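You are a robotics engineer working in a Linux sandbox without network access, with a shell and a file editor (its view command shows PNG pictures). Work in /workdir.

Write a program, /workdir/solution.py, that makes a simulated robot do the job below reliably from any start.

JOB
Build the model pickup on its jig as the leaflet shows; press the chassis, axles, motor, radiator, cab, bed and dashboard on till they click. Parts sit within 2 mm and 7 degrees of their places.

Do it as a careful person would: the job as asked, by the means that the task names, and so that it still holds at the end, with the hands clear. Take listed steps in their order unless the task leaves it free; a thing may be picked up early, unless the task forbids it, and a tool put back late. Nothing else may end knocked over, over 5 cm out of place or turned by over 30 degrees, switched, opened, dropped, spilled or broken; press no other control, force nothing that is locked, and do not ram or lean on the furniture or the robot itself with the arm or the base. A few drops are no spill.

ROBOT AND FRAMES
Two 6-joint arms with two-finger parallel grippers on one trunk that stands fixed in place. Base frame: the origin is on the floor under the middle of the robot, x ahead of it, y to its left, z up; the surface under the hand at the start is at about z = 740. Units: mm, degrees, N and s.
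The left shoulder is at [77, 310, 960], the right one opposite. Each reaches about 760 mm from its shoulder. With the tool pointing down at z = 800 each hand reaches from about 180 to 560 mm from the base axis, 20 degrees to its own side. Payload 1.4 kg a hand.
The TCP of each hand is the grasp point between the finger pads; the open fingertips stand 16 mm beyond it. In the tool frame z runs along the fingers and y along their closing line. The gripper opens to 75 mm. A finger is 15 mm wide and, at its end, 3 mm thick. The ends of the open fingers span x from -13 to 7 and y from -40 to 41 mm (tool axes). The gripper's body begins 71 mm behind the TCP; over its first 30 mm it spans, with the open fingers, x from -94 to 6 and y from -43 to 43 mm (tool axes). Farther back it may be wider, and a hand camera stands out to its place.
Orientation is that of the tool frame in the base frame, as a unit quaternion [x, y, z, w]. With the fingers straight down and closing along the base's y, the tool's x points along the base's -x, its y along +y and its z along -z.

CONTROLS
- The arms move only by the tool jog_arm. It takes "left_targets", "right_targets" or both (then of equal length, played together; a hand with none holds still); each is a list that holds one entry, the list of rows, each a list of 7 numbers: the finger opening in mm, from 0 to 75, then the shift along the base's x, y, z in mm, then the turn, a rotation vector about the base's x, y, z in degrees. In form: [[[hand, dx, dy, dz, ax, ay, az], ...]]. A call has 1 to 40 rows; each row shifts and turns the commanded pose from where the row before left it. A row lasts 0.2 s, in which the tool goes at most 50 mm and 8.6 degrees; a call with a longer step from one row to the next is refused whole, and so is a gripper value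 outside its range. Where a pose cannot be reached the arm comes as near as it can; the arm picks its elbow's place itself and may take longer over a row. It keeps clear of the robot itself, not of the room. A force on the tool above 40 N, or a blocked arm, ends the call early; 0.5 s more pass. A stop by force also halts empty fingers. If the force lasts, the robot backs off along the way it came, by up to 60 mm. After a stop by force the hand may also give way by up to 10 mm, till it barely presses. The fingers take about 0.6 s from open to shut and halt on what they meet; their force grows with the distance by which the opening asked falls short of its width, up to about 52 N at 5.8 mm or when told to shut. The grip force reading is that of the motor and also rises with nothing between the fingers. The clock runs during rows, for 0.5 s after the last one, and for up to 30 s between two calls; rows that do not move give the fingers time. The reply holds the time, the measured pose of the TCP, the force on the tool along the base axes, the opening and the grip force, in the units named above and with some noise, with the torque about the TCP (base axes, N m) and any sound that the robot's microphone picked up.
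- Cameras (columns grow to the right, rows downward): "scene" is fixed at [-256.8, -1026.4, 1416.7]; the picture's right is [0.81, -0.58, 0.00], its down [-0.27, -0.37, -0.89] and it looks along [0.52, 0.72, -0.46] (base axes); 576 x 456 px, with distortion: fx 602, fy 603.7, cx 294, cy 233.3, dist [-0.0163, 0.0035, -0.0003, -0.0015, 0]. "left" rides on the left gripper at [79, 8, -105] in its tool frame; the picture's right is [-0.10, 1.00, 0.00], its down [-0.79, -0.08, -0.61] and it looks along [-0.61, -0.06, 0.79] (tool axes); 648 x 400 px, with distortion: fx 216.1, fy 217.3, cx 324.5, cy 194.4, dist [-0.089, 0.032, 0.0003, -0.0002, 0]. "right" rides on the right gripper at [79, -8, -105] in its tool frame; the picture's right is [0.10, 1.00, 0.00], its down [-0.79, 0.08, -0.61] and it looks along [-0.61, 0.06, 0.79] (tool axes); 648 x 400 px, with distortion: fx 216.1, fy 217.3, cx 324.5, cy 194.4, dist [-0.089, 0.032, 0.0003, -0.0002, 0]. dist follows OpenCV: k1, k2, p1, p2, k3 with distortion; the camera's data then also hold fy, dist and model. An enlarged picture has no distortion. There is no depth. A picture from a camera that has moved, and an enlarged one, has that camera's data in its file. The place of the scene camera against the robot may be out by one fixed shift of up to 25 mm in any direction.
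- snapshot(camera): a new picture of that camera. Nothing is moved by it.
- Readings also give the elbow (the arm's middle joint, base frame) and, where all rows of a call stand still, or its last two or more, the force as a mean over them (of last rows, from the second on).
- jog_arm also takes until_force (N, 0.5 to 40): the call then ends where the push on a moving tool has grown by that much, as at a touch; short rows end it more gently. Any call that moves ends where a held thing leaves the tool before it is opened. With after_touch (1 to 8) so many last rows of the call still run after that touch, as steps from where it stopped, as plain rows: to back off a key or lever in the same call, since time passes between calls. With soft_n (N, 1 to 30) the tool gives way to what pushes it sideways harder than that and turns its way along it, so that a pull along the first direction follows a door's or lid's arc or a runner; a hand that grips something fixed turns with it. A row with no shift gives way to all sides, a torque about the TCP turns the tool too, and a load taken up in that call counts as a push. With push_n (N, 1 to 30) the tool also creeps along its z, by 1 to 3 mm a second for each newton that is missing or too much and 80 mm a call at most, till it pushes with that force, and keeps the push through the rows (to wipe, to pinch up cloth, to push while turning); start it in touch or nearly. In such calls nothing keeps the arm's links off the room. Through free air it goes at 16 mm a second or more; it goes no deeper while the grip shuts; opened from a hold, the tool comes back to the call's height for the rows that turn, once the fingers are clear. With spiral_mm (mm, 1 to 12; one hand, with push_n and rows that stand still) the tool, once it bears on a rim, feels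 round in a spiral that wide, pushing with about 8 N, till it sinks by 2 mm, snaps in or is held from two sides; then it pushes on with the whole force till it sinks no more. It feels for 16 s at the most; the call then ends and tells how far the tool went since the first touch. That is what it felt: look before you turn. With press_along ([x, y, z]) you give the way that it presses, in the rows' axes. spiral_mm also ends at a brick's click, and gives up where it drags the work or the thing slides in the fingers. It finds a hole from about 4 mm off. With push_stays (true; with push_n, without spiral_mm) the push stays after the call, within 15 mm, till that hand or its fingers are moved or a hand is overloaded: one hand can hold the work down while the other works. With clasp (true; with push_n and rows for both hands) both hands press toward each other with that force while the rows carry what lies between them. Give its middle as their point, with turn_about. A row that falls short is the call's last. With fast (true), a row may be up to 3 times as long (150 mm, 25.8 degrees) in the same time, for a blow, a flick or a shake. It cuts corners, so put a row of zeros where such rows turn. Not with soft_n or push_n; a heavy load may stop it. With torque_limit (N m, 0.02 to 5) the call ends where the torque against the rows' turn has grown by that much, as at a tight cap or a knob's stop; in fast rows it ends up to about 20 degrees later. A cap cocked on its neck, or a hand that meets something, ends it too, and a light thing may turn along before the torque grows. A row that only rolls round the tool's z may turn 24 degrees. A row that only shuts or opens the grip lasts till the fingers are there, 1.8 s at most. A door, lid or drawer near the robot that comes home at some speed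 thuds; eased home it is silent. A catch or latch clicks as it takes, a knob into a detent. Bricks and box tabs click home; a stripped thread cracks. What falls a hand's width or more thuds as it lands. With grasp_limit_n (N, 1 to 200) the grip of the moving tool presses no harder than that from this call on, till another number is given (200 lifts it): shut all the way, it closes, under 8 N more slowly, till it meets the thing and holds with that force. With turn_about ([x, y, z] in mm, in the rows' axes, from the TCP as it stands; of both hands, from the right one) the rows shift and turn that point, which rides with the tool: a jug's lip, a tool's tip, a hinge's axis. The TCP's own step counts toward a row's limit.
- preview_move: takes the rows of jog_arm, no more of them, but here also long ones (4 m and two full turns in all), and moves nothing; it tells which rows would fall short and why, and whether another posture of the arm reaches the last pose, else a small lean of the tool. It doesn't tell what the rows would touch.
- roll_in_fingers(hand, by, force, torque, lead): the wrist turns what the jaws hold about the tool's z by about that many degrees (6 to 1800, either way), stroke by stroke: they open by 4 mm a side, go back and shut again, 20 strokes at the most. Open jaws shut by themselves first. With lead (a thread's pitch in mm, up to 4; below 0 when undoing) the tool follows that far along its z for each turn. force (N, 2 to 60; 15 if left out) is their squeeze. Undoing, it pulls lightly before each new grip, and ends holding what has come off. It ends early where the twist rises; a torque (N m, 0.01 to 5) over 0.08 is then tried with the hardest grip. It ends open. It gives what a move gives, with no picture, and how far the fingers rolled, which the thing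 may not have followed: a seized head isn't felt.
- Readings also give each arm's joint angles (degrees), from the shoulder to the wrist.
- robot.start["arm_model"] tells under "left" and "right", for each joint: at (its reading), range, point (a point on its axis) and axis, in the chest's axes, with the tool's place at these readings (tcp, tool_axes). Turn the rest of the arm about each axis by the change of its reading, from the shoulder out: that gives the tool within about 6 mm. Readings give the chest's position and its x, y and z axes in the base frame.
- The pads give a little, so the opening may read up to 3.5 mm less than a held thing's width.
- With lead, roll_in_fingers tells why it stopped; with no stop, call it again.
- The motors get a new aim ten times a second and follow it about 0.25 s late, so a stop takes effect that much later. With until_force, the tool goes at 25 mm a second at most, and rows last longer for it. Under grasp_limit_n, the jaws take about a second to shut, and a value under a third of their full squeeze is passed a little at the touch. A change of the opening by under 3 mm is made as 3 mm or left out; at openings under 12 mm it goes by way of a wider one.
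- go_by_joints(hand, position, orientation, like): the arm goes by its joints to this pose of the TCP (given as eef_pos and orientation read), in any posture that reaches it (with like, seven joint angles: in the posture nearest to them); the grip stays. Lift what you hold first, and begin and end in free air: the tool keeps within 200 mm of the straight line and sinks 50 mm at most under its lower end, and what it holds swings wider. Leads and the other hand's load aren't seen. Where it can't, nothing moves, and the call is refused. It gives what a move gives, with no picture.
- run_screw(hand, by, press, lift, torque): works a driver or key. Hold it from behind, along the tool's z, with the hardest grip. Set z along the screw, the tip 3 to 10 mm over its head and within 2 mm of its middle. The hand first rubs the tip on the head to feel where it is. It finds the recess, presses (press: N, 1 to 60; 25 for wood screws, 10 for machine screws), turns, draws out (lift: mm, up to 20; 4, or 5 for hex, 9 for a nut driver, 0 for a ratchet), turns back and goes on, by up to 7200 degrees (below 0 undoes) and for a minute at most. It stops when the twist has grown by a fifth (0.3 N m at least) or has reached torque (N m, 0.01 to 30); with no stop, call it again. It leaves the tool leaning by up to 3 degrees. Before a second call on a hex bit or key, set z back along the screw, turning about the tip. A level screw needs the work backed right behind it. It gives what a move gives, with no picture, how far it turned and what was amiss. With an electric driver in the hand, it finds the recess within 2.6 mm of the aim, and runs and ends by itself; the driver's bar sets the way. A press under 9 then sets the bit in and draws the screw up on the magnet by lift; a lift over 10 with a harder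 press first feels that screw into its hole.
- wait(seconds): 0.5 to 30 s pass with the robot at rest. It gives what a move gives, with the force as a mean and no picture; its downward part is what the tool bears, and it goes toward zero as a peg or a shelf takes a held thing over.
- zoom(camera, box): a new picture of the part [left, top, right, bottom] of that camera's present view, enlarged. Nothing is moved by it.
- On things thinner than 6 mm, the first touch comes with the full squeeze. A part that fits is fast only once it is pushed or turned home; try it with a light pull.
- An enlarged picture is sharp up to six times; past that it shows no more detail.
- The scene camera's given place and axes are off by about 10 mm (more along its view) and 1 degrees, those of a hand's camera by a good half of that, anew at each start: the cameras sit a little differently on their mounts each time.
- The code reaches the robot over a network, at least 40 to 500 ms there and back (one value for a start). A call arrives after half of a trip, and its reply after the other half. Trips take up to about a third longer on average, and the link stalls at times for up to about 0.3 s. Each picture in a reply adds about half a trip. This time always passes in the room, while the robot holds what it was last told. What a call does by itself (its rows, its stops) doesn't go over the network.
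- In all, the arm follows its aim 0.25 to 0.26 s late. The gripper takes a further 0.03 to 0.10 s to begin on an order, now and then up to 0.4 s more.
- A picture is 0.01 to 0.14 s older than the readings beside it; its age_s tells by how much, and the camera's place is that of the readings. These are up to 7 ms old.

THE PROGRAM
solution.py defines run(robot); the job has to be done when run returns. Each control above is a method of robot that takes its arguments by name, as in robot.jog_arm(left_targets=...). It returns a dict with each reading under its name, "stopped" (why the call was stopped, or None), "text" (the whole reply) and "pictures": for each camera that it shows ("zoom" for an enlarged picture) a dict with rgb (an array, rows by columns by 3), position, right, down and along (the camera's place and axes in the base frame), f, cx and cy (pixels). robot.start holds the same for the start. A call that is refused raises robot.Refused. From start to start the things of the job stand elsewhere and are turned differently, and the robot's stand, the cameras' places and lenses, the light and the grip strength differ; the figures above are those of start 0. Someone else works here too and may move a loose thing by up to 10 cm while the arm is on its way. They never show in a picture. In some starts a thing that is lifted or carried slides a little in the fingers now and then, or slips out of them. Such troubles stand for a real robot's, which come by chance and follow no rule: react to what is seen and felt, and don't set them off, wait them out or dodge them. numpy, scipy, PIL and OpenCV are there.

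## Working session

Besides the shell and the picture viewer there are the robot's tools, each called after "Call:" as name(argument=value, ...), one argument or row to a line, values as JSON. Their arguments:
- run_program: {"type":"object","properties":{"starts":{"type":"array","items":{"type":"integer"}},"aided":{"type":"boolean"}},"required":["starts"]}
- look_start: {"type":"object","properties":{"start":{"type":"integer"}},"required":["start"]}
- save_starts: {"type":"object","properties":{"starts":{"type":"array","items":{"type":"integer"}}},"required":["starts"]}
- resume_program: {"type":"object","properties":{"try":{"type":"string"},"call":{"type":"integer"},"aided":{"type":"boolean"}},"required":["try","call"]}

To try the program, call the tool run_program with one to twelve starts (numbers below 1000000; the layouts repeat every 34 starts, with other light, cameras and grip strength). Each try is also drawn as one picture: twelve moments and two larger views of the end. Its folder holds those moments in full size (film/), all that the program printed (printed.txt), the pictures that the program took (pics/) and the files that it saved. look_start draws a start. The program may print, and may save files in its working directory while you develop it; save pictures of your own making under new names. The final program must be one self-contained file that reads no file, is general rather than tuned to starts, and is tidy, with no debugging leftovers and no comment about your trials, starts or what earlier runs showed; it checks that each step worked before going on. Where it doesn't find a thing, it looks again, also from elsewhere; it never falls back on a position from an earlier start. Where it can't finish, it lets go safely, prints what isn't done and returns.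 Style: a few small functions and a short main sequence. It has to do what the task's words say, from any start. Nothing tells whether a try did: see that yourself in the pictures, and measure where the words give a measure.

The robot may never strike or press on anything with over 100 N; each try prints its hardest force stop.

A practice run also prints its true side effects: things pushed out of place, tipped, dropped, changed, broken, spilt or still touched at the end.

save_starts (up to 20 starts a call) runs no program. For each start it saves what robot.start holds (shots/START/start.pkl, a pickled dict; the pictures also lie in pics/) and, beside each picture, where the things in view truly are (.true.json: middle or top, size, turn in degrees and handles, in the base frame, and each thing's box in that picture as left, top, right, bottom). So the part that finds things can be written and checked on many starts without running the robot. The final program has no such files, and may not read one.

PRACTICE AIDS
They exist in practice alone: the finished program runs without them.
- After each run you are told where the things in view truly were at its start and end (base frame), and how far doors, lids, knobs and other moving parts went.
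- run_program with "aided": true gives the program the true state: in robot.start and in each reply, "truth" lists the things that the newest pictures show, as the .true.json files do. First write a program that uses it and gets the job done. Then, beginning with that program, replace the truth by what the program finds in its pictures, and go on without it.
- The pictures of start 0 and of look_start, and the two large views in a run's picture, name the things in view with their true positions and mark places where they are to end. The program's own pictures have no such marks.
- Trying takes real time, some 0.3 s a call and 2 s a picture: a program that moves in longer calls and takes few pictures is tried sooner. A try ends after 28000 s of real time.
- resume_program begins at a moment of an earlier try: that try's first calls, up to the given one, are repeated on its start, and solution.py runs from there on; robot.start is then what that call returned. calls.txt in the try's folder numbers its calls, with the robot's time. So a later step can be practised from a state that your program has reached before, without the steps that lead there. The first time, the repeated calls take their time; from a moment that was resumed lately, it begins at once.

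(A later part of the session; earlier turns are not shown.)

```bash
cd /workdir && cat src/11_planning.py
```

```text
# ---------------------------------------------------------------- planning grips

STAND_OFF, LIFT, REGRIP_COST = 35, 31, 12


def pad_area(shape, tool, width):
    """The smaller of the two areas in which the pads bear on a shape."""
    x, y, z = apply(inv(tool), shape.skin[:, :3]).T
    under = (z < 16) & (z > -13) & (x < 6) & (x > -7 + 0.86 * (z - 16))
    return min(shape.skin[under & (abs(side * y - width / 2) < 0.8), 6].sum() for side in (1, -1))


@lru_cache(None)
def grips_of(kind):
    """All ways to hold a kind of part: the tool's poses in its frame, the widths and the costs."""
    found = []
    for axis, width, cost, *places in kind.grips:
        frame, hand = pose(rotation=Rotation.align_vectors([axis], [Y])[0].as_matrix()), hand_shape(round(width + 2))
        for place, angle, flip in itertools.product(places, range(0, 360, 10), TWO_WAYS):
            for depth in (17.5, 15, 12.5, 8, 3):
                tool = pose(place) @ frame @ spin(1, angle) @ flip @ pose((1, 0, -depth))
                if room_in(hand, tool, kind.shape.cloud, 1) < 0.3:
                    break
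                area = pad_area(kind.shape, tool, width)
                found += [(tool, width, cost + 100 / area)] if area >= 20 else []
    return tuple(map(np.array, zip(*found)))


def lean_of(tools):
    return np.degrees(np.arccos(-tools[..., 2, 2].clip(-1, 1)))


def lean_cost(tools):
    return (lean_of(tools) / 35) ** 2 + (lean_of(tools) / 42) ** 6


@lru_cache(None)
def releases_of(kind):
    """The steady rests of a kind of part; for each of them and each grip, the tool's pose in which to let it go,
    and the cost. A hand that would lean far lets it go tipped or just above the mat, so that it falls into its rest."""
    rests, steadiness = map(np.array, zip(*[rest for k, rest in enumerate(kind.rests) if k == 0 or rest[1] > 13]))
    grips, steadiness = grips_of(kind)[0], steadiness[:, None].clip(10)
    tools, tilt = rests[:, None] @ grips, np.linspace(0, np.minimum(0.65 * steadiness, 28), 4)
    tools = pose(rotation=turn(tilt[..., None] * unit(np.cross(Z, tools[..., :3, 2])))) @ tools
    part, hand = (apply(frames, shape.outline)[..., 2].min(-1) for frames, shape in ((tools @ inv(grips), kind.shape), (tools, hand_shape(40))))
    fall = np.maximum(part - hand + 1.5, 0)
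    costs = np.where(fall < 7, (60 * fall + 4 * tilt) / steadiness + 20 * tools[..., 2, 1] ** 2, np.inf)
    best = (costs + lean_cost(tools)).argmin(0), *np.indices(costs.shape[1:])
    return rests, moved(tools, (fall - part)[..., None] * Z)[best], costs[best]


def poses_around(tools, way):
    """The tool's poses at a part, drawn back empty, and lifted with it."""
    return tools, tools @ pose(-STAND_OFF * Z), moved(tools, LIFT * way)


def stand_between(points, eye, spot):
    """Whether any of the points block the line of sight to a spot, well before it."""
    along = (points - eye) @ unit(spot - eye)
    return ((((points - eye) ** 2).sum(1) - along ** 2 < 9) & (along > 0) & (along < norm(spot - eye) - 25)).any()


class Stage:
    """For some poses of a part and all its grips: the tool's poses, and what they cost each arm."""

    def __init__(self, bench, kind, points, tools, costs=0, way=Z, care=1):
        self.arms, self.shape, self.points, self.tools, self.way, self.care = bench.arms, kind.shape, points, tools, way, care
        self.grips, self.widths, _ = grips_of(kind)
        self.costs, self.openings = np.full((len(tools), len(self.arms), len(self.grips)), np.inf), {}
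        costs = costs + care * lean_cost(tools)
        where, which = np.nonzero((lean_of(tools) < 72) & np.isfinite(costs))
        clear = room_below(hand_shape(40).outline, tools[where, which]) > 1.2
        where, which = where[clear], which[clear]
        for k, arm in enumerate(self.arms):
            margin = np.min([arm.margin(near) for near in poses_around(tools[where, which], way)], 0)
            self.costs[where, k, which] = np.where(margin > 2, costs[where, which] + 5 * np.exp(-margin.clip(0) / 5), np.inf)

    def check(self, where, arm, which):
        """Adds the cost of a lack of room or sight, and finds the opening that leaves most; tells whether that was news."""
        if (where, arm, which) in self.openings:
            return False
        tool, width, part = self.tools[where, which], self.widths[which], inv(self.grips[which])
        at, back, lifted = poses_around(tool, self.way)
        points = self.points[((self.points - apply(tool, (0, 0, -60))) ** 2).sum(1) < 170 ** 2]
        room = min(*(room_in(hand_shape(round(width)), frame, points, 6) for frame in (at, (at + lifted) / 2, lifted)),
                   room_in(self.shape, lifted @ part, points, 6), room_at_trunk(self.arms[arm], np.array([at, back, lifted])).min() - 1.5)
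        blind = stand_between(points, apply(lifted, self.arms[arm].calibration.mount[:3, 3]), apply(lifted @ part, self.shape.middle))
        opened, points = (-np.inf, 0), np.r_[points, apply(tool @ part, self.shape.cloud)]
        for opening in sorted({min(OPEN, round(width + 2 * slack)) for slack in (7, 4, 2.5, 1.5)}, reverse=True):
            hand = hand_shape(opening)
            if room > 0.5 and opened[0] < min(room, (opening - width) / 2):
                opened = max(opened, (min(room, *(room_in(hand, frame, points, 6) for frame in (at, (at + back) / 2, back))), opening))
        room = min(opened[0], room_below(hand_shape(max(opened[1], round(width))).outline, tool) + 1.5)
        self.costs[where, arm, which] += 8 * np.exp(-room / 1.5) + 4 * self.care * blind if room > 0.5 else np.inf
        self.openings[where, arm, which] = opened[1]
        return True

    def check_all(self):
        for entry in np.argwhere(np.isfinite(self.costs)):
            self.check(*entry)


@dataclass
class Move:
    """A part is taken in one pose and left in another; the openings are those of the fingers there."""
    part: Thing
    arm: Arm
    grip: np.ndarray
    width: float
    source: np.ndarray
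    target: np.ndarray
    openings: tuple
    last: bool


def cheapest_route(grip_costs, start, goal, leave=None, take=None):
    """The cost of the cheapest route, and its stops as (stage, pose, arm, grip)."""
    arrival = goal.costs.min(0) + grip_costs
    values, stations = [arrival], []
    for _ in range(3 if leave else 0):
        stations.append((take.costs + values[-1]).min((1, 2)) + REGRIP_COST)
        values.append(np.minimum(arrival, (leave.costs + stations[-1][:, None, None]).min(0) + grip_costs))
    totals = start.costs + values.pop()
    where, *how = np.unravel_index(totals.argmin(), totals.shape)
    route = [(start, where, *how)]
    while stations:
        onward, after = leave.costs[:, how[0], how[1]] + stations.pop(), values.pop()
        if onward.min() >= goal.costs[:, how[0], how[1]].min():
            break
        where = onward.argmin()
        route.append((leave, where, *how))
        how = np.unravel_index((take.costs[where] + after).argmin(), after.shape)
        route.append((take, where, *how))
    return totals.min(), route + [(goal, goal.costs[:, how[0], how[1]].argmin(), *how)]


def checked_route(grip_costs, *stages):
    while True:
        cost, route = cheapest_route(grip_costs, *stages)
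        if cost == np.inf or not any([stage.check(*entry) for stage, *entry in route]):
            return cost, route


def free_spots(bench, part, count=7):
    """Roomy spots on the mat within easy reach, away from the truck."""
    spots = np.array([(x, y, 0.0) for x in range(30, 331, 15) for y in range(-330, 331, 15)])
    room = np.minimum(cKDTree(bench.points(part)[:, :2]).query(spots[:, :2])[0], room_from(bench.model, spots) - 12) - part.kind.shape.radius
    ahead = apply(inv(bench.arms[0].calibration.base), spots)[:, 0]
    worth = np.minimum(room, 60) - 0.1 * abs(ahead - 370) - 100 * (room < 12)
    found = []
    while len(found) < 3 or len(found) < count and worth.max() > -70:
        found.append(spots[worth.argmax()])
        worth[norm(spots - found[-1], axis=1) < 100] = -np.inf
    return np.array(found)


def on_the_mat(bench, part, points):
    """The stages in which a part is left at free spots of the mat, and taken up there again."""
    kind, places = part.kind, spin(2, np.arange(0, 360, 30), free_spots(bench, part)[:, None]).reshape(-1, 1, 1, 4, 4)
    rests, tools, costs = releases_of(kind)
    leave, take = ((places @ some).reshape(-1, *tools.shape[1:]) for some in (tools, rests[:, None] @ grips_of(kind)[0]))
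    others = np.vstack([points, *(apply(thing.pose, thing.kind.shape.cloud) for thing in bench.model)])
    taken = cKDTree(others[:, :2]).query(apply((places[:, 0] @ rests).reshape(-1, 4, 4), kind.shape.cloud[::9])[..., :2], distance_upper_bound=8)[0]
    costs = np.where(np.isfinite(taken).any(1)[:, None], np.inf, np.tile(costs, (len(places), 1)))
    return Stage(bench, kind, points, leave, costs), Stage(bench, kind, points, take)


def grip_costs_now(bench, kind):
    """What each grip costs each arm; those like one that failed cost more."""
    grips, _, costs = grips_of(kind)
    costs = np.tile(costs, (len(bench.arms), 1))
    for move in bench.failed_moves:
        if move.part.kind is kind:
            apart = np.min([norm(step_to(alike @ move.grip, grips), axis=1) for alike in kind.turns], 0) / 25
            costs += np.outer([6 if arm is move.arm else 2 for arm in bench.arms], np.exp(-apart ** 2))
    return costs


def first_move(bench, part, route, last):
    (start, first, arm, which), (stage, second, _, _) = route[:2]
    grip = start.grips[which]
    return Move(part, bench.arms[arm], grip, start.widths[which], start.tools[first, which] @ inv(grip), stage.tools[second, which] @ inv(grip),
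                (start.openings[first, arm, which], stage.openings[second, arm, which]), last)


def plan(bench, part, slot, without=()):
    """The first move on the cheapest route of a part to a slot, by way of the mat if need be; or None."""
    kind, points = part.kind, bench.points(part, *without)
    grips, grip_costs = kind.turns[:, None] @ grips_of(kind)[0], grip_costs_now(bench, kind)
    start, goal = Stage(bench, kind, points, part.pose @ grips), Stage(bench, kind, points, slot.place @ grips, way=slot.way, care=2 + slot.clicks)
    cost, route = checked_route(grip_costs, start, goal)
    if cost > REGRIP_COST + 5:
        start.check_all(), goal.check_all()
        cost, route = checked_route(grip_costs, start, goal, *on_the_mat(bench, part, points))
    return first_move(bench, part, route, len(route) == 2) if cost < np.inf else None


def plan_aside(bench, part):
    """A move of a part to a free spot of the mat, or None."""
    kind, points = part.kind, bench.points(part)
    start = Stage(bench, kind, points, part.pose @ kind.turns[:, None] @ grips_of(kind)[0])
    start.check_all()
    cost, route = checked_route(grip_costs_now(bench, kind), start, on_the_mat(bench, part, points)[0])
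    return first_move(bench, part, route, False) if cost < np.inf else None


def plan_put_back(bench, move):
    """The tool's pose in which to leave a part after a move has failed: held as it was found, at a roomy spot on the mat."""
    arm, points = move.arm, bench.points(move.part)
    lying = moved(move.source, -np.r_[move.source[:2, 3], apply(move.source, move.part.kind.shape.outline)[:, 2].min()])
    spots = np.r_[free_spots(bench, move.part), [move.source[:3, 3] * (1, 1, 0)]]
    frames = (spin(2, np.arange(0, 360, 30), spots[:, None]) @ lying).reshape(-1, 4, 4)

    def room(frame):
        tools = np.array(poses_around(frame @ move.grip, Z))
        return min(room_in(move.part.kind.shape, frame, points, 15), *room_at_trunk(arm, tools), *arm.margin(tools),
                   *(room_in(hand_shape(move.openings[0]), tool, points, 15) for tool in tools[:2]))

    return max(frames, key=room) @ move.grip


def plan_press(bench, slot):
    """An arm, and the pose in which its shut fingertips touch the part in a slot."""
    yaw, lean = np.array(list(itertools.product(range(-165, 181, 15), range(-30, 41, 10)))).T
    tools, hand, points = tool_down((0, 0, 0), yaw, lean), hand_shape(0), bench.points()
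    tips = apply(tools, hand.corners[hand.corners[:, 2] > 15])
    reach = ((tips - tips.mean(1, keepdims=True)) @ slot.way).min(1, keepdims=True)
    tools = moved(tools, apply(slot.place, slot.spot) - tips.mean(1) - reach * slot.way)
    margins = np.array([np.minimum(arm.margin(tools), arm.margin(moved(tools, 25 * slot.way))) for arm in bench.arms])
    costs = np.where(margins > 2, 5 * np.exp(-margins.clip(0) / 5) + (lean / 20) ** 2, np.inf)
    for k in np.flatnonzero(np.isfinite(costs).any(0)):
        room = min(room_in(hand, moved(tools[k], height * slot.way), points, 5) for height in (5, 15, 25))
        costs[:, k] += 8 * np.exp(-room / 1.5) if room > 1 else np.inf
    if costs.min() == np.inf:
        raise Mishap("no finger gets at it")
    arm, k = np.unravel_index(costs.argmin(), costs.shape)
    return bench.arms[arm], tools[k]
```

```bash
cd /workdir && cat src/07_kinds.py src/04_parts.py
```

```text
# ---------------------------------------------------------------- kinds of things and how they can lie

ONE_WAY, TWO_WAYS = spin(2, [0]), spin(2, [0, 180])
ROUND = (spin(1, np.arange(0, 360, 15)) @ TWO_WAYS[:, None]).reshape(-1, 4, 4)


@dataclass(eq=False)
class Kind:
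    """A kind of thing. The turns leave it as it is; a grip is (closing axis, width, cost, places between the pads)."""
    name: str
    shape: Shape
    count: int = 1
    turns: np.ndarray = field(default_factory=lambda: ONE_WAY)
    grips: tuple = ()

    @cached_property
    def weight_middle(self):
        return np.average(self.shape.middles, 0, [solid.hull.volume for solid in self.shape.solids])

    @cached_property
    def rests(self):
        """Its poses at rest on a flat top, upright first, each with the tilt at which it topples."""
        hull, middle, found = ConvexHull(self.shape.corners), self.weight_middle, []
        for down in np.r_[[-Z], np.unique(hull.equations[:, :3].round(3), axis=0)]:
            rest = pose(rotation=Rotation.align_vectors([-Z], [down])[0].as_matrix())
            corners = apply(rest, self.shape.outline)
            rest[:3, 3] = -np.r_[apply(rest, middle)[:2], corners[:, 2].min()]
            corners = apply(rest, self.shape.outline)
            foot = cv2.convexHull(corners[corners[:, 2] < 0.25, :2].astype(np.float32))
            found.append((rest, np.degrees(np.arctan2(cv2.pointPolygonTest(foot, (0, 0), True), apply(rest, middle)[2]))))
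        rests = found[:1]
        for rest, steadiness in sorted(found[1:], key=lambda item: -item[1]) if self.grips else ():
            if steadiness > 7 and all(((other @ self.turns)[:, 2, :3] @ rest[2, :3]).max() < 0.95 for other, _ in rests):
                rests.append((rest, steadiness))
        return rests


JIG = Kind("jig", jig_shape())
RACK = Kind("rack", rack_shape(), turns=TWO_WAYS)
LEAFLET = Kind("leaflet", leaflet_shape())
CHASSIS = Kind("chassis", chassis_shape(), grips=((Y, 43.6, 0, (0, 0, 6)), (Y, 43.6, 2, (-20, 0, 6), (20, 0, 6))))
AXLE = Kind("axle", axle_shape(), 2, TWO_WAYS, ((X, 11.8, 0, (0, 0, 6)), (X, 11.8, 1, (0, -10, 6), (0, 10, 6)), (Z, 9.8, 1, (0, 0, 4.9))))
WHEEL = Kind("wheel", wheel_shape(), 4, ROUND, ((X, 46, 0, (0, 0, 0)),))
MOTOR = Kind("motor", motor_shape(), grips=((X, 41.6, 0, (0, 0, 20)), (Y, 43, 5, (0, 0, 17))))
RADIATOR = Kind("radiator", radiator_shape(), grips=((X, 9.1, 0, (0, 0, 30)), (Y, 35.6, 1, (0, 0, 9), (0, 0, 13), (3, 0, 8)),
                                                     (Z, 40.8, 4, (0, 0, 20.4))))
CAB = Kind("cab", cab_shape(), grips=((Y, 60, 0, (0, 0, 18)), (X, 65.8, 2, (0, 0, 20)), (X, 2.7, 3, (-31.5, 0, 21)),
                                      (X, 18.1, 3, (23.9, 0, 21))))
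SEAT = Kind("seat", seat_shape(), 2, grips=((turn((0, -5.5, 0)) @ X, 6.8, 0, (-10, 0, 28.5)), (X, 23.8, 3, (0, 0, 7)),
                                            (Y, 22, 1, (-10, 0, 28.5), (-9, 0, 18), (0, 0, 7)), (Z, 12.5, 3, (4, 0, 6.2))))
DASHBOARD = Kind("dashboard", dashboard_shape(), grips=((Y, 57.2, 0, (0, 0, 6)), (X, 17.6, 0.5, (0, -3, 6), (0, -9, 6))))
WINDSHIELD = Kind("windshield", windshield_shape(), 1, TWO_WAYS, ((X, 11.6, 0, (0, 0, 5.3)), (Y, 53.2, 1, (0, 0, 5.3)),
                                                                  (Y, 52.6, 4, (0, 0, 14))))
BED = Kind("bed", bed_shape(), grips=((Y, 56, 0, (0, 0, 20)), (Y, 56, 1, (15, 0, 20)), (X, 59.8, 1, (0, 0, 18)),
                                      (X, 2.9, 3, (-28.4, 0, 22))))
TANK = Kind("tank", tank_shape(), 1, TWO_WAYS, ((Y, 38, 0, (0, 0, 17.5)), (X, 20.6, 1, (0, 0, 17.5))))
ROLL_BAR = Kind("roll bar", roll_bar_shape(), 1, TWO_WAYS, ((Y, 45.4, 0, (0, 0, 27), (0, 0, 17)), (X, 5.4, 2, (0, -15, 37), (0, 15, 37)),
                                                            (X, 13, 2, (0, 0, 5.5))))
BUMPER = Kind("bumper", bumper_shape(), 2, grips=((X, 11.6, 0, (0, 0, 6)), (Y, 66, 1, (0, 0, 6), (4, 0, 6)), (Z, 11.4, 1, (0, 0, 5.7))))
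PARTS = [CHASSIS, AXLE, WHEEL, MOTOR, RADIATOR, CAB, SEAT, DASHBOARD, WINDSHIELD, BED, TANK, ROLL_BAR, BUMPER]


@dataclass(eq=False)
class Slot:
    """A part's place on the jig. It slides in along an axis by the depth; at the spot a finger can press it home."""
    jig: object
    kind: Kind
    on_jig: np.ndarray
    spot: tuple
    clicks: bool = False
    axis: np.ndarray = field(default_factory=lambda: Z)
    depth: float = 6
    part: object = None
    clicked: bool = False
    presses: int = 0

    @property
    def place(self):
        return self.jig.pose @ self.on_jig

    @property
    def way(self):
        """The direction in which its part comes off."""
        return self.jig.pose[:3, :3] @ self.axis

    def around(self, angles):
        """Directions across its way."""
        return Rotation.align_vectors([self.way], [Z])[0].apply(spin(2, angles)[..., :3, 0])

    @property
    def forces(self):
        """The steps by which the push on its part rises. Sideways the jig stands only a light one."""
        return (7, 10, 15, 20, 25, 30, 34) if self.clicks else (5, 10) if self.axis[2] else (2.5, 2.5, 4)


def leaflet_steps(jig):
    """The slots on the jig, in the leaflet's order."""
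    chassis = pose((0, 0, 32.1))
    cab, bed = chassis @ pose((-13, 0, 10)), chassis @ pose((-79, 0, 10))
    return [Slot(jig, *step) for step in (
        (CHASSIS, chassis, (-10, 18, 10), True),
        *((AXLE, chassis @ pose((x, 0, 10)), (0, 0, 9.8), True) for x in (98, -88)),
        *((WHEEL, chassis @ pose((x, 42 * side, 15.3)), (0, 8.2 * side, 0), False, side * Y, 16) for x in (98, -88) for side in (1, -1)),
        (MOTOR, chassis @ pose((47, 0, 10)), (0, 0, 38), True),
        (RADIATOR, chassis @ pose((81, 0, 10)), (0, 0, 40.8), True),
        (CAB, cab, (0, 0, 9.2), True),
        *((SEAT, cab @ pose((-15, y, 9.1)), (3, 0, 12.5)) for y in (13.5, -13.5)),
        (DASHBOARD, cab @ pose((24, 0, 28)), (0, 0, 10), True),
        (WINDSHIELD, cab @ pose((24, 0, 38)), (0, 0, 31.1)),
        (BED, bed, (3, 0, 16.2), True),
        (TANK, bed @ pose((-11, 0, 16.3)), (0, 0, 30.1)),
        (ROLL_BAR, bed @ pose((18, 0, 16.3)), (0, 0, 45.9)),
        *((BUMPER, chassis @ spin(2, yaw) @ pose((117, 0, 10)), (0, 0, 11.4)) for yaw in (0, 180)))]


# ---------------------------------------------------------------- the kit (x ahead, y left, z up from the foot)

def jig_shape():
    return Shape(box((-99.6, 99.6), (-34.8, 34.8), (0, 10), BLUE), box((33.5, 56.9), (-19.8, 19.8), (10, 32.1), BLUE),
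                 box((-56.9, -33.2), (-19.8, 19.8), (10, 32.1), BLUE), pegs(32.1, GREY, (45.2, 0, 2.8), (-44.8, 0, 2.1)),
                 prism([(74, 13), (74, -13), (94.2, 0)], 2, (10, 10.15), WHITE))


def chassis_shape():
    bars = [(-93.8, -81), (-63.2, -28.4), (2, 13.7), (29.4, 65), (74.4, 103.8)]
    studs = [(x, side * y, 2.4) for x, y in ((117, 12), (-117, 12), (98.1, 16), (-88, 16)) for side in (1, -1)]
    keys = [(81.1, 10, 2.9), (81.1, -10, 2), (59, 0, 2.9), (35, 0, 2), (7.9, 0, 2.9), (-34.1, 0, 2), (-56.5, 0, 2.9), (-102, 0, 2)]
    return Shape(prism(rounded((-123, -97.8), (-21.8, 21.8), (3, 0)), 2, (0, 10), BLACK),
                 prism(rounded((110.3, 123), (-21.8, 21.8), (0, 3)), 2, (0, 10), BLACK),
                 *(box((-97.8, 110.3), ys, (0, 10), BLACK) for ys in ((-21.8, -14.2), (14.2, 21.8))),
                 *(box(xs, (-14.2, 14.2), (0, 10), BLACK) for xs in bars), pegs(10, BLACK, *studs, *keys),
                 prism([(88, 8), (88, -8), (103.7, 0)], 2, (10, 10.15), WHITE))


def axle_shape():
    return Shape(box((-5.9, 5.9), (-33.7, 33.7), (0, 9.8), GREY),
                 *(lathe((0, 0, 5.2), way, [(33.7, 3), (48.1, 3), (50.1, 1.7)], CHROME) for way in (Y, -Y)))


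def wheel_shape():
    tyre = [(-8, 19.5), (-6.6, 22), (-4.1, 23), (4.1, 23), (6.6, 22), (8, 19.5)]
    return Shape(lathe((0, 0, 0), Y, tyre, BLACK, 32), lathe((0, 0, 0), Y, [(-8.1, 18.5), (8.1, 18.5)], WHITE, 32),
                 lathe((0, 0, 0), Y, [(-8.2, 14.1), (8.2, 14.1)], CHROME, 32))


def motor_shape():
    block = mirrored((11.8, 8.9), (17.1, 15), (17.1, 24.1), (5.9, 27.2))
    covers = [cushion((-18.9, 18.9), (-4.2, 4.2), (0, 3.7), 1.2, spin(0, -side * 26, (0, side * 12.5, 25.5)), CHROME) for side in (1, -1)]
    pipes = [tube([(x, side * 16, 20.5), (x - 0.3, side * 18.5, 18.9), (x - 0.6, side * 19.8, 16.5), (x - 3.2, side * 20.1, 8.2)], 1.8, CHROME)
             for x in np.arange(-1.5, 2) * 9 + 1.7 for side in (1, -1)]
    return Shape(box((-21.8, 21.8), (-11.6, 11.6), (0, 8.9), YELLOW), prism(block, 0, (-20.8, 20.8), YELLOW), *covers, *pipes,
                 lathe((0, 0, 0), Z, [(32.3, 10), (36.4, 10), (38, 1)], CHROME, 24))


def radiator_shape():
    shell = mirrored((17.8, 8.2), (17.8, 30.9), (16.1, 35.3), (10.1, 38.5), (4, 40.3), (0, 40.8))
    grille = mirrored((14.6, 9.8), (14.6, 30.5), (13.1, 33.5), (6.5, 35.9), (0, 37.3))
    lamps = [lathe((0, side * 22.5, 27), X, profile, colour, 16) for side in (1, -1)
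             for profile, colour in (([(-2.9, 2), (2, 4.5), (6.9, 5)], CHROME), ([(6.9, 4.3), (7.1, 4.3)], WOOD))]
    return Shape(box((-6.7, 6.7), (-17.7, 17.7), (0, 8.2), CHROME), prism(shell, 0, (-4.5, 4.6), CHROME), *lamps,
                 prism(grille, 0, (4.6, 4.75), BLACK))


def cab_shape():
    return Shape(prism(rounded((14.8, 32.9), (-30, 30), (0, 4)), 2, (0, 28), RED),
                 prism(rounded((-32.9, -30.2), (-30, 30), (2.9, 0)), 2, (0, 28), RED),
                 *(box((-30.2, 14.8), ys, (0, 28), RED) for ys in ((-30, -26.9), (26.9, 30))),
                 *(box((-30.2, 14.8), (-26.9, 26.9), zs, colour) for zs, colour in (((0, 8), RED), ((8, 9.2), BLACK))),
                 pegs(28, RED, (24, 18, 2.8), (24, -18, 2)),
                 pegs(9.2, RED, *((x, y, r) for x, r in ((-9.6, 2.2), (-20.6, 1.7)) for y in (13.5, -13.5))))


def seat_shape():
    return Shape(cushion((-11.9, 11.9), (-11, 11), (0, 12.5), 1.5, pose(), TAN), box((8, 11.65), (-9.5, 9.5), (9, 12), TAN),
                 cushion((-3.4, 3.4), (-11, 11), (0, 24.1), 2.2, spin(1, -5.5, (-8.3, 0, 11)), TAN))


def dashboard_shape():
    rim = [(0, 7 * np.cos(a), 7 * np.sin(a)) for a in np.radians(np.arange(0, 361, 22.5))]
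    return Shape(prism(rounded((-8.8, 8.8), (-28.6, 28.6), 2.2), 2, (0, 10), RED), pegs(10, RED, (0.2, 18, 1.9), (0.2, -18, 2)),
                 tube(apply(spin(1, 14.8, (-15.5, 13, 9)), rim), 1.1, BLACK), tube([(-8.8, 13, 5), (-15.5, 13, 9)], 1.2, BLACK))


def windshield_shape():
    return Shape(box((-5.8, 5.8), (-26.6, 26.6), (0, 7.6), CHROME), tube(arch(24.8, 7.6, 29.6, 3.8), 1.5, CHROME),
                 box((-0.5, 0.5), (-23.5, 23.5), (7.6, 27.5), GLASS))


def bed_shape():
    return Shape(prism(rounded((27, 29.9), (-28, 28), (0, 2)), 2, (0, 26), RED),
                 prism(rounded((-29.9, -27), (-28, 28), (2, 0)), 2, (0, 26), RED),
                 *(box((-27, 27), ys, (11, 26), RED) for ys in ((-28, -25), (25, 28))),
                 box((-27, -16), (-28, 28), (0, 11), RED), box((-2, 27), (-28, 28), (0, 11), RED),
                 box((-27, 27), (-25, 25), (11, 16.2), WOOD),
                 pegs(16.2, RED, *((x, side * y, 2.4) for x, y in ((18, 15), (-11, 10)) for side in (1, -1))))


def tank_shape():
    return Shape(box((-8.5, 8.5), (-15.9, 15.9), (0, 7.5), BLACK),
                 lathe((0, 0, 17.5), Y, [(-19, 7), (-16.6, 10.3), (16.6, 10.3), (19, 7)], WHITE, 24),
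                 *(lathe((0, y, 17.5), Y, [(-1.2, 10.6), (1.2, 10.6)], BLACK, 24) for y in (-10, 10)),
                 lathe((0, 0, 0), Z, [(27, 2.4), (30.1, 2.4)], CHROME))


def roll_bar_shape():
    return Shape(box((-6.5, 6.5), (-22.6, 22.6), (0, 8), CHROME), tube(arch(20, 8, 43.2, 8.8), 2.7, CHROME),
                 *(lathe((0, y, 0), Z, [(8, 2.8), (12, 2.8)], CHROME) for y in (-20, 20)))


def bumper_shape():
    return Shape(prism(rounded((-5.8, 5.8), (-33, 33), 5), 2, (0, 11.4), CHROME),
                 *(lathe((6.5, y, 0), Z, [(1.4, 1), (2, 2.4), (15.2, 2.4), (16.4, 1)], CHROME) for y in (-20, 20)))


def rack_shape():
    return Shape(box((-87.1, 87.1), (-23.8, 23.8), (0, 12.2), WOOD))


def leaflet_shape():
    return Shape([Solid(apply(spin(1, 30), box((0, 3), (-210, 210), (6, 307), WHITE)[0].corners), WHITE)])


@lru_cache(None)
def jaws_shape(gap):
    """The jaws in the tool's frame. A finger's sections are: z, its back in x, and its inner and outer face in y."""
    sections = [(16, -7, 0, 2.8), (-13, -32, 0, 8), (-34, -57, 1.8, 17), (-50, -93, 3, 25), (-72, -96, 3, 26)]
    fingers = [Solid([(x, side * (gap / 2 + y), z) for z, back, *ys in pair for x in (back, 6) for y in ys], BLACK)
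               for side in (1, -1) for pair in zip(sections, sections[1:])]
    return Shape(fingers, box((-98, 8), (-47, 47), (-92, -62), BLACK))


@lru_cache(None)
def hand_shape(gap):
    """The jaws with their motor, the wrist, and the camera on its rod."""
    return Shape(jaws_shape(gap).solids, box((-89, -10), (-33, 33), (-168, -92), BLACK),
                 lathe((-44, 0, 0), Z, [(-215, 50), (-168, 50)], BLACK, 8), box((-10, 75), (-16, 16), (-131, -119), BLACK),
                 prism([(90, -108), (104, -126), (84, -143), (70, -122)], 1, (-30, 30), BLACK))
```

```bash
cd /workdir && cat src/05_arm.py
```

```text
# ---------------------------------------------------------------- the arms

CAMERA_MOUNT = {1: pose((79.1, -7.9, -104.6), turn((-30.57, -27.72, 81.05))),
                -1: pose((79.1, 7.9, -104.6), turn((-28.45, -31.36, 91.71)))}
OPEN = 75
STIFFNESS, FLEX = 1000 * np.array([80, 80, 80, 10, 10, 10]), 0.22


class Mishap(Exception):
    """Something did not go as planned."""


def turning(axes, levers):
    """The steps, as columns, of points at the ends of levers that turn by a degree about axes."""
    return np.swapaxes(np.concatenate([np.radians(np.cross(axes, levers)), axes + 0 * levers], -1), -1, -2)


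class Calibration:
    """Maps an arm's readings to true poses in the world, learnt from the camera's sights of the grid.

    Its values: the shoulder's pose (6), the joints' zeros (6), their give under gravity (6), their
    backlash (6) and the camera's seat on its mount (6). The joints make up for the shift that their
    zeros give the TCP in the home posture.
    """
    USUAL = np.r_[np.zeros(12), 0, 0.05, 0, 0.45, 0.4, 0, -0.13, 0, 0, 0, -0.04, 0, np.zeros(6)]
    DOUBT = np.r_[200, 200, 6, 1, 1, 1, 1, 1, 1, 3, 2, 2, 1e-3, 0.06, 0.06, 0.2, 0.5, 1e-3,
                  0.03, 0.01, 0.01, 0.01, 0.02, 0.02, 5, 5, 5, 0.6, 0.6, 0.6]
    SCATTER = np.diag([0.4, 0.4, 0.25, 0.06, 0.06, 0.07]) ** 2
    HOME = np.array([0, 6, 100, 74, 90, 0])

    def __init__(self, side):
        self.side, self.values, self.sights = side, self.USUAL.copy(), []
        self.spread, home = np.diag(self.DOUBT ** 2), links(side, self.HOME)
        self.making_up = -self.jacobian(home, home[-1][:3, 3]) * np.c_[[1, 1, 1, 0, 0, 0]]
        self.update_frames()

    def update_frames(self):
        self.base = moved(pose(shoulder(self.side) - (260, 0, MAT_HEIGHT)), self.values[:6]) @ pose(-shoulder(self.side))
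        self.zeros, self.backlash = self.values[6:12], self.values[18:24]
        self.shift, self.mount = self.making_up[:3] @ self.zeros, moved(CAMERA_MOUNT[self.side], self.values[24:])

    def jacobian(self, frames, point):
        """The step of a point of the hand for a degree of each joint."""
        axes = np.stack([frame[..., :3, k] * (self.side if k != 1 else 1) for frame, k in zip(frames, (2, 1, 1, 1, 0, 2))], -2)
        return turning(axes, point[..., None, :] - np.stack([frame[..., :3, 3] for frame in frames[:6]], -2))

    def effects(self, q, slack):
        """How the zeros, the give and the backlash turn the joints away from their readings."""
        frames, loads = links(self.side, np.maximum(q, (-np.inf, -np.inf, 25, -np.inf, -np.inf, -np.inf))), 0
        for link, middle, weight in ((1, (0, 0, 132), 12), (2, (-50, 0, 130), 10), (3, (0, 0, 50), 4), (5, (0, 0, 70), 10)):
            rise = self.jacobian(frames, (frames[link] @ (*middle, 1))[..., :3])[..., 2, :]
            loads = loads - np.degrees(rise) * weight / 1000 * (np.arange(6) <= link)
        zeros = np.eye(6) + np.linalg.solve(self.jacobian(frames, frames[-1][..., :3, 3]) + 1e-6 * np.eye(6), self.making_up)
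        return np.concatenate([zeros, np.eye(6) * loads[..., None], np.eye(6) * (slack + 0 * q)[..., None]], -1)

    def tool(self, q, slack):
        return self.base @ links(self.side, q + self.effects(q, slack) @ self.values[6:24])[-1]

    def linear(self, q, effects):
        """Camera poses for the readings, and how they change with the values."""
        frames = [self.base @ frame for frame in links(self.side, q + effects @ self.values[6:24])]
        camera = frames[-1] @ self.mount
        base, seat = np.tile(np.eye(6), (2, len(q), 1, 1))
        base[:, :, 3:] = turning(np.eye(3), camera[:, None, :3, 3] - apply(self.base, shoulder(self.side)))
        seat[:, :3, :3] = seat[:, 3:, 3:] = frames[-1][:, :3, :3]
        return camera, np.concatenate([base, self.jacobian(frames, camera[:, :3, 3]) @ effects, seat], 2)

    def doubt(self, q, slack):
        """Covariance of the camera's pose as told by a reading."""
        jacobian = self.linear(q[None], self.effects(q, slack)[None])[1][0]
        return jacobian @ self.spread @ jacobian.T + self.SCATTER

    def learn(self, q, slack, camera, spread):
        self.sights.append((q, self.effects(q, slack), camera, np.linalg.inv(spread + self.SCATTER)))
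        q, effects, seen, weight = map(np.array, zip(*self.sights))
        for _ in range(3 if len(q) < 20 else 1):
            told, jacobian = self.linear(q, effects)
            error = step_to(told, seen)[..., None]
            surprise = (np.swapaxes(error, 1, 2) @ weight @ error) if len(q) > 8 else 0
            weighted = np.swapaxes(jacobian, 1, 2) @ (weight / np.sqrt(1 + surprise / 20))
            self.spread = np.linalg.inv((weighted @ jacobian).sum(0) + np.diag(self.DOUBT ** -2))
            self.values += self.spread @ ((weighted @ error).sum(0)[:, 0] - (self.values - self.USUAL) / self.DOUBT ** 2)
            self.update_frames()


class Arm:
    """One arm, moved to poses of the world."""

    def __init__(self, robot, name):
        self.robot, self.name, self.side = robot, name, 1 if name == "right" else -1
        self.q, self.slack, self.clicks, self.mat = None, np.zeros(6), 0, np.log([90, 80, 120], dtype=np.float32)
        self.forget()
        self.note(robot.start)
        self.camera_as_told = apply(inv(self.reading), robot.start["pictures"][name]["position"])
        self.aim, self.adrift, self.opening = self.reading, True, OPEN
        self.load, self.load_in_view, self.load_gap = None, None, 0

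    def forget(self):
        """Begins its calibration anew."""
        self.calibration, self.last_sight = Calibration(self.side), (np.zeros(6), np.zeros(6))

    def call(self, control, **arguments):
        """Works a control of the robot and takes note of what it heard and read."""
        reply = getattr(self.robot, control)(**arguments)
        self.clicks += sum(line.startswith("heard") and "snap" in line for line in reply["text"].splitlines())
        if self.name + "_eef_pos" in reply:
            self.note(reply)
        return reply

    def note(self, reply):
        self.reading = pose(reply[self.name + "_eef_pos"], Rotation.from_quat(reply[self.name + "_orientation"]).as_matrix())
        q = joints_for(self.side, self.reading)
        if self.q is not None:
            self.slack = np.clip(self.slack + (q - self.q) / 0.14, -1, 1)
        self.q, self.gap, self.reply = q, reply[self.name + "_finger_gap"], reply
        self.force = np.array(reply.get(self.name + "_mean force", reply[self.name + "_ft_force"]))

    def remainder(self, q):
        """What the calibration left unexplained in the last sight; it holds only near that posture."""
        seen_at, step = self.last_sight
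        return step * np.exp(-norm(q - seen_at) ** 2 / 25 ** 2)

    @property
    def tool(self):
        return moved(self.calibration.tool(self.q, self.slack), self.remainder(self.q))

    @property
    def held(self):
        """The load's pose in the tool's frame. It is kept in the camera's, in which it was seen."""
        return self.calibration.mount @ self.load_in_view

    def hold(self, load, held):
        self.load, self.load_in_view, self.load_gap = load, inv(self.calibration.mount) @ held, self.gap

    def release(self):
        """Gives up the load where it is."""
        self.load.pose, self.load = self.tool @ self.held, None

    def rough_joints(self, tools):
        return joints_for(self.side, moved(inv(self.calibration.base) @ tools, -self.calibration.shift)) - self.calibration.zeros

    def joints(self, tools):
        """The joint readings at which the tool has these poses, backlash left aside."""
        q = rough = self.rough_joints(tools)
        for _ in range(3):
            q = q + (rough - self.rough_joints(self.calibration.tool(q, 0))).clip(-4, 4)
        return q

    def exact_joints(self, tool):
        q = self.joints(moved(tool, -self.remainder(self.rough_joints(tool))))
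        way = q - (self.q + self.calibration.backlash * self.slack)
        return q - self.calibration.backlash * np.where(abs(way) > 0.03, np.sign(way), self.slack)

    def margin(self, tools):
        """How far the joints, as read and as they truly stand, are from their stops in these poses."""
        read, true = self.rough_joints(tools), joints_for(self.side, inv(self.calibration.base) @ tools)
        return np.min([joint_margin(read), joint_margin(true), read[..., 2] - STRETCHED - norm(self.calibration.shift)], 0)

    def shapes(self):
        """The hand and its load, each with its pose in the tool's frame."""
        return [(hand_shape(round(max(self.gap, self.opening))), pose())] + ([(self.load.kind.shape, self.held)] if self.load else [])

    def raised(self, q, height, share):
        """The posture with the hand and its load at least at a height, and a share of the way to where it has most play."""
        tool = self.calibration.tool(q, 0)
        way = (apply(self.calibration.base, (330, -230 * self.side, 900)) - tool[:3, 3]) * (1, 1, 0)
        lowest = min(apply(tool @ held, shape.outline)[:, 2].min() for shape, held in self.shapes())
        step = share * way + Z * max(0, height - lowest)
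        return self.joints(moved(tool, step)) if step.any() else q

    def play(self, aims):
        """Runs through commanded poses of the base frame; tells whether the arm kept up with them."""
        for first in range(0, len(aims), 40):
            path = np.array([self.aim, *aims[first:first + 40]])
            rows = np.c_[np.full(len(path) - 1, self.opening), step_to(path[:-1], path[1:])]
            reply = self.call("jog_arm", **{self.name + "_targets": [rows.round(4).tolist()]})
            stopped = reply["stopped"] or "short" in reply["text"]
            self.aim, self.adrift = (self.reading, True) if stopped else (path[-1], self.adrift)
            if self.load and self.gap < max(self.load_gap - 5, self.load_gap / 2):
                name = self.load.kind.name
                self.release()
                raise Mishap(f"the {name} slipped out of the fingers")
            if stopped:
                return False
        return True

    def anchor(self):
        """After a stop the commanded pose is known only roughly; this sets it anew. Needs free air."""
        if self.adrift:
            try:
                reply = self.call("go_by_joints", hand=self.name, position=self.aim[:3, 3].tolist(), like=self.reply[self.name + "_joint angles"],
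                                  orientation=Rotation.from_matrix(self.aim[:3, :3]).as_quat().tolist())
            except self.robot.Refused:
                return
            self.adrift = bool(reply["stopped"])

    def through(self, postures, rest=1, stride=40):
        """Moves by the joints through the postures, in rows of at most the stride."""
        aims, start = [], joints_for(self.side, self.aim)
        for goal in postures:
            count = 1
            while True:
                path = links(self.side, np.linspace(start, goal, count + 1))[-1]
                steps = step_to(path[:-1], path[1:])
                need = max(norm(steps[:, :3], axis=1).max() / stride, norm(steps[:, 3:], axis=1).max() / 8.3)
                if need <= 1:
                    break
                count = max(count + 1, int(count * need))
            aims, start = aims + list(path[1:]), goal
        return self.play(aims + aims[-1:] * rest)

    def straight(self, goal, stride=15, rest=1):
        """Moves in a straight line to a pose, with the aim staying as far ahead as it is."""
        start = self.tool
        step = step_to(start, goal)
        count = int(norm(step[:3]) / 30) + 1
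        between = [self.joints(moved(start, step * k / count)) for k in range(1, count)]
        self.through(np.array([*between, self.exact_joints(goal)]) + self.lead, rest, stride)

    @property
    def lead(self):
        """How far the joints' aim is ahead of them, which is what their friction takes."""
        return joints_for(self.side, self.aim) - self.q

    def creep(self, goal, way, across, along):
        """Goes on against the way to a pose nearby; while it misses by more than so much across and along
        the way, it backs up and comes again, unless something holds it up. Tells whether it got near."""
        run_up = self.joints(moved(goal, 10 * way)) - self.joints(goal)
        for gain, shares in ((1, (0.2, 0)), *[(0.6, (1, 0.6, 0.3, 0))] * 6):
            aim = joints_for(self.side, self.aim) + gain * (self.exact_joints(goal) - self.q)
            self.through([aim + share * run_up for share in shares], stride=6)
            miss = step_to(self.tool, goal)[:3]
            held_up = miss @ way < -3 and step_to(self.aim, self.reading)[:3] @ way > 10
            if held_up or norm(np.cross(miss, way)) < across and abs(miss @ way) < along:
                break
        return norm(miss) < 4

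    def pushing(self, q, force, point):
        """The aim at which the soft joints, held up in a posture, push with a force at a point."""
        frames = [self.calibration.base @ frame for frame in links(self.side, q)]
        torque = np.degrees(force @ self.calibration.jacobian(frames, point - self.calibration.base[:3, :3] @ self.calibration.shift)[:3])
        return q + np.degrees(torque / STIFFNESS)

    def grip(self, opening):
        self.opening = opening
        self.play([self.aim])

    def look(self):
        """A wide picture. The grid in it corrects the camera's pose and teaches the calibration."""
        for _ in range(3):
            picture = self.call("snapshot", camera=self.name)["pictures"][self.name]
            if norm(apply(self.reading, self.camera_as_told) - picture["position"]) < 0.9:
                break
            self.call("wait", seconds=0.5)
        view = View(picture, self.tool @ self.calibration.mount)
        doubt = np.sqrt(np.diag(self.calibration.doubt(self.q, self.slack)))
        fit = camera_from_grid(view, (2 * doubt[2], 2 * doubt[3:].max()))
        view.hand = [(jaws_shape(round(self.gap)), self.tool)]
        view.mat = self.mat = mat_colour(view.rgb, self.mat)
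        if fit is None:
            return view
        told, view.camera = view.camera, fit[0]
        shift = cells_off(view) if doubt[:2].max() > 3.5 else np.zeros(2)
        view.camera = told if shift is None else moved(view.camera, -np.r_[shift, 0])
        if shift is None or (abs(step_to(told, view.camera)) > 6 * np.hypot(doubt, np.sqrt(np.diag(fit[1])))).any():
            view.camera = told
            return view
        self.calibration.learn(self.q, self.slack, view.camera, fit[1])
        tool = self.calibration.tool(self.q, self.slack)
        told, scatter = tool @ self.calibration.mount, 4 * Calibration.SCATTER
        view.camera = moved(told, scatter @ np.linalg.solve(scatter + fit[1], step_to(told, view.camera)))
        self.last_sight = self.q, step_to(tool, view.camera @ inv(self.calibration.mount))
        view.sure, view.hand = True, [(jaws_shape(round(self.gap)), self.tool)]
        return view

    def enlarge(self, view, pixels):
        """An enlarged picture that holds some pixels of the wide view that was just taken."""
        pixels = np.clip(pixels, 0, view.size)
        low, high = pixels.min(0), pixels.max(0)
        half = view.size / 2 * np.clip(((high - low) / view.size).max(), 1 / 6, 1)
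        middle = np.clip((low + high) / 2, half, view.size - half)
        box = np.r_[middle - half, middle + half].round().astype(int).tolist()
        close = View(self.call("zoom", camera=self.name, box=box)["pictures"]["zoom"], view.camera)
        close.sure, close.hand, close.mat = view.sure, view.hand, view.mat
        return close
```

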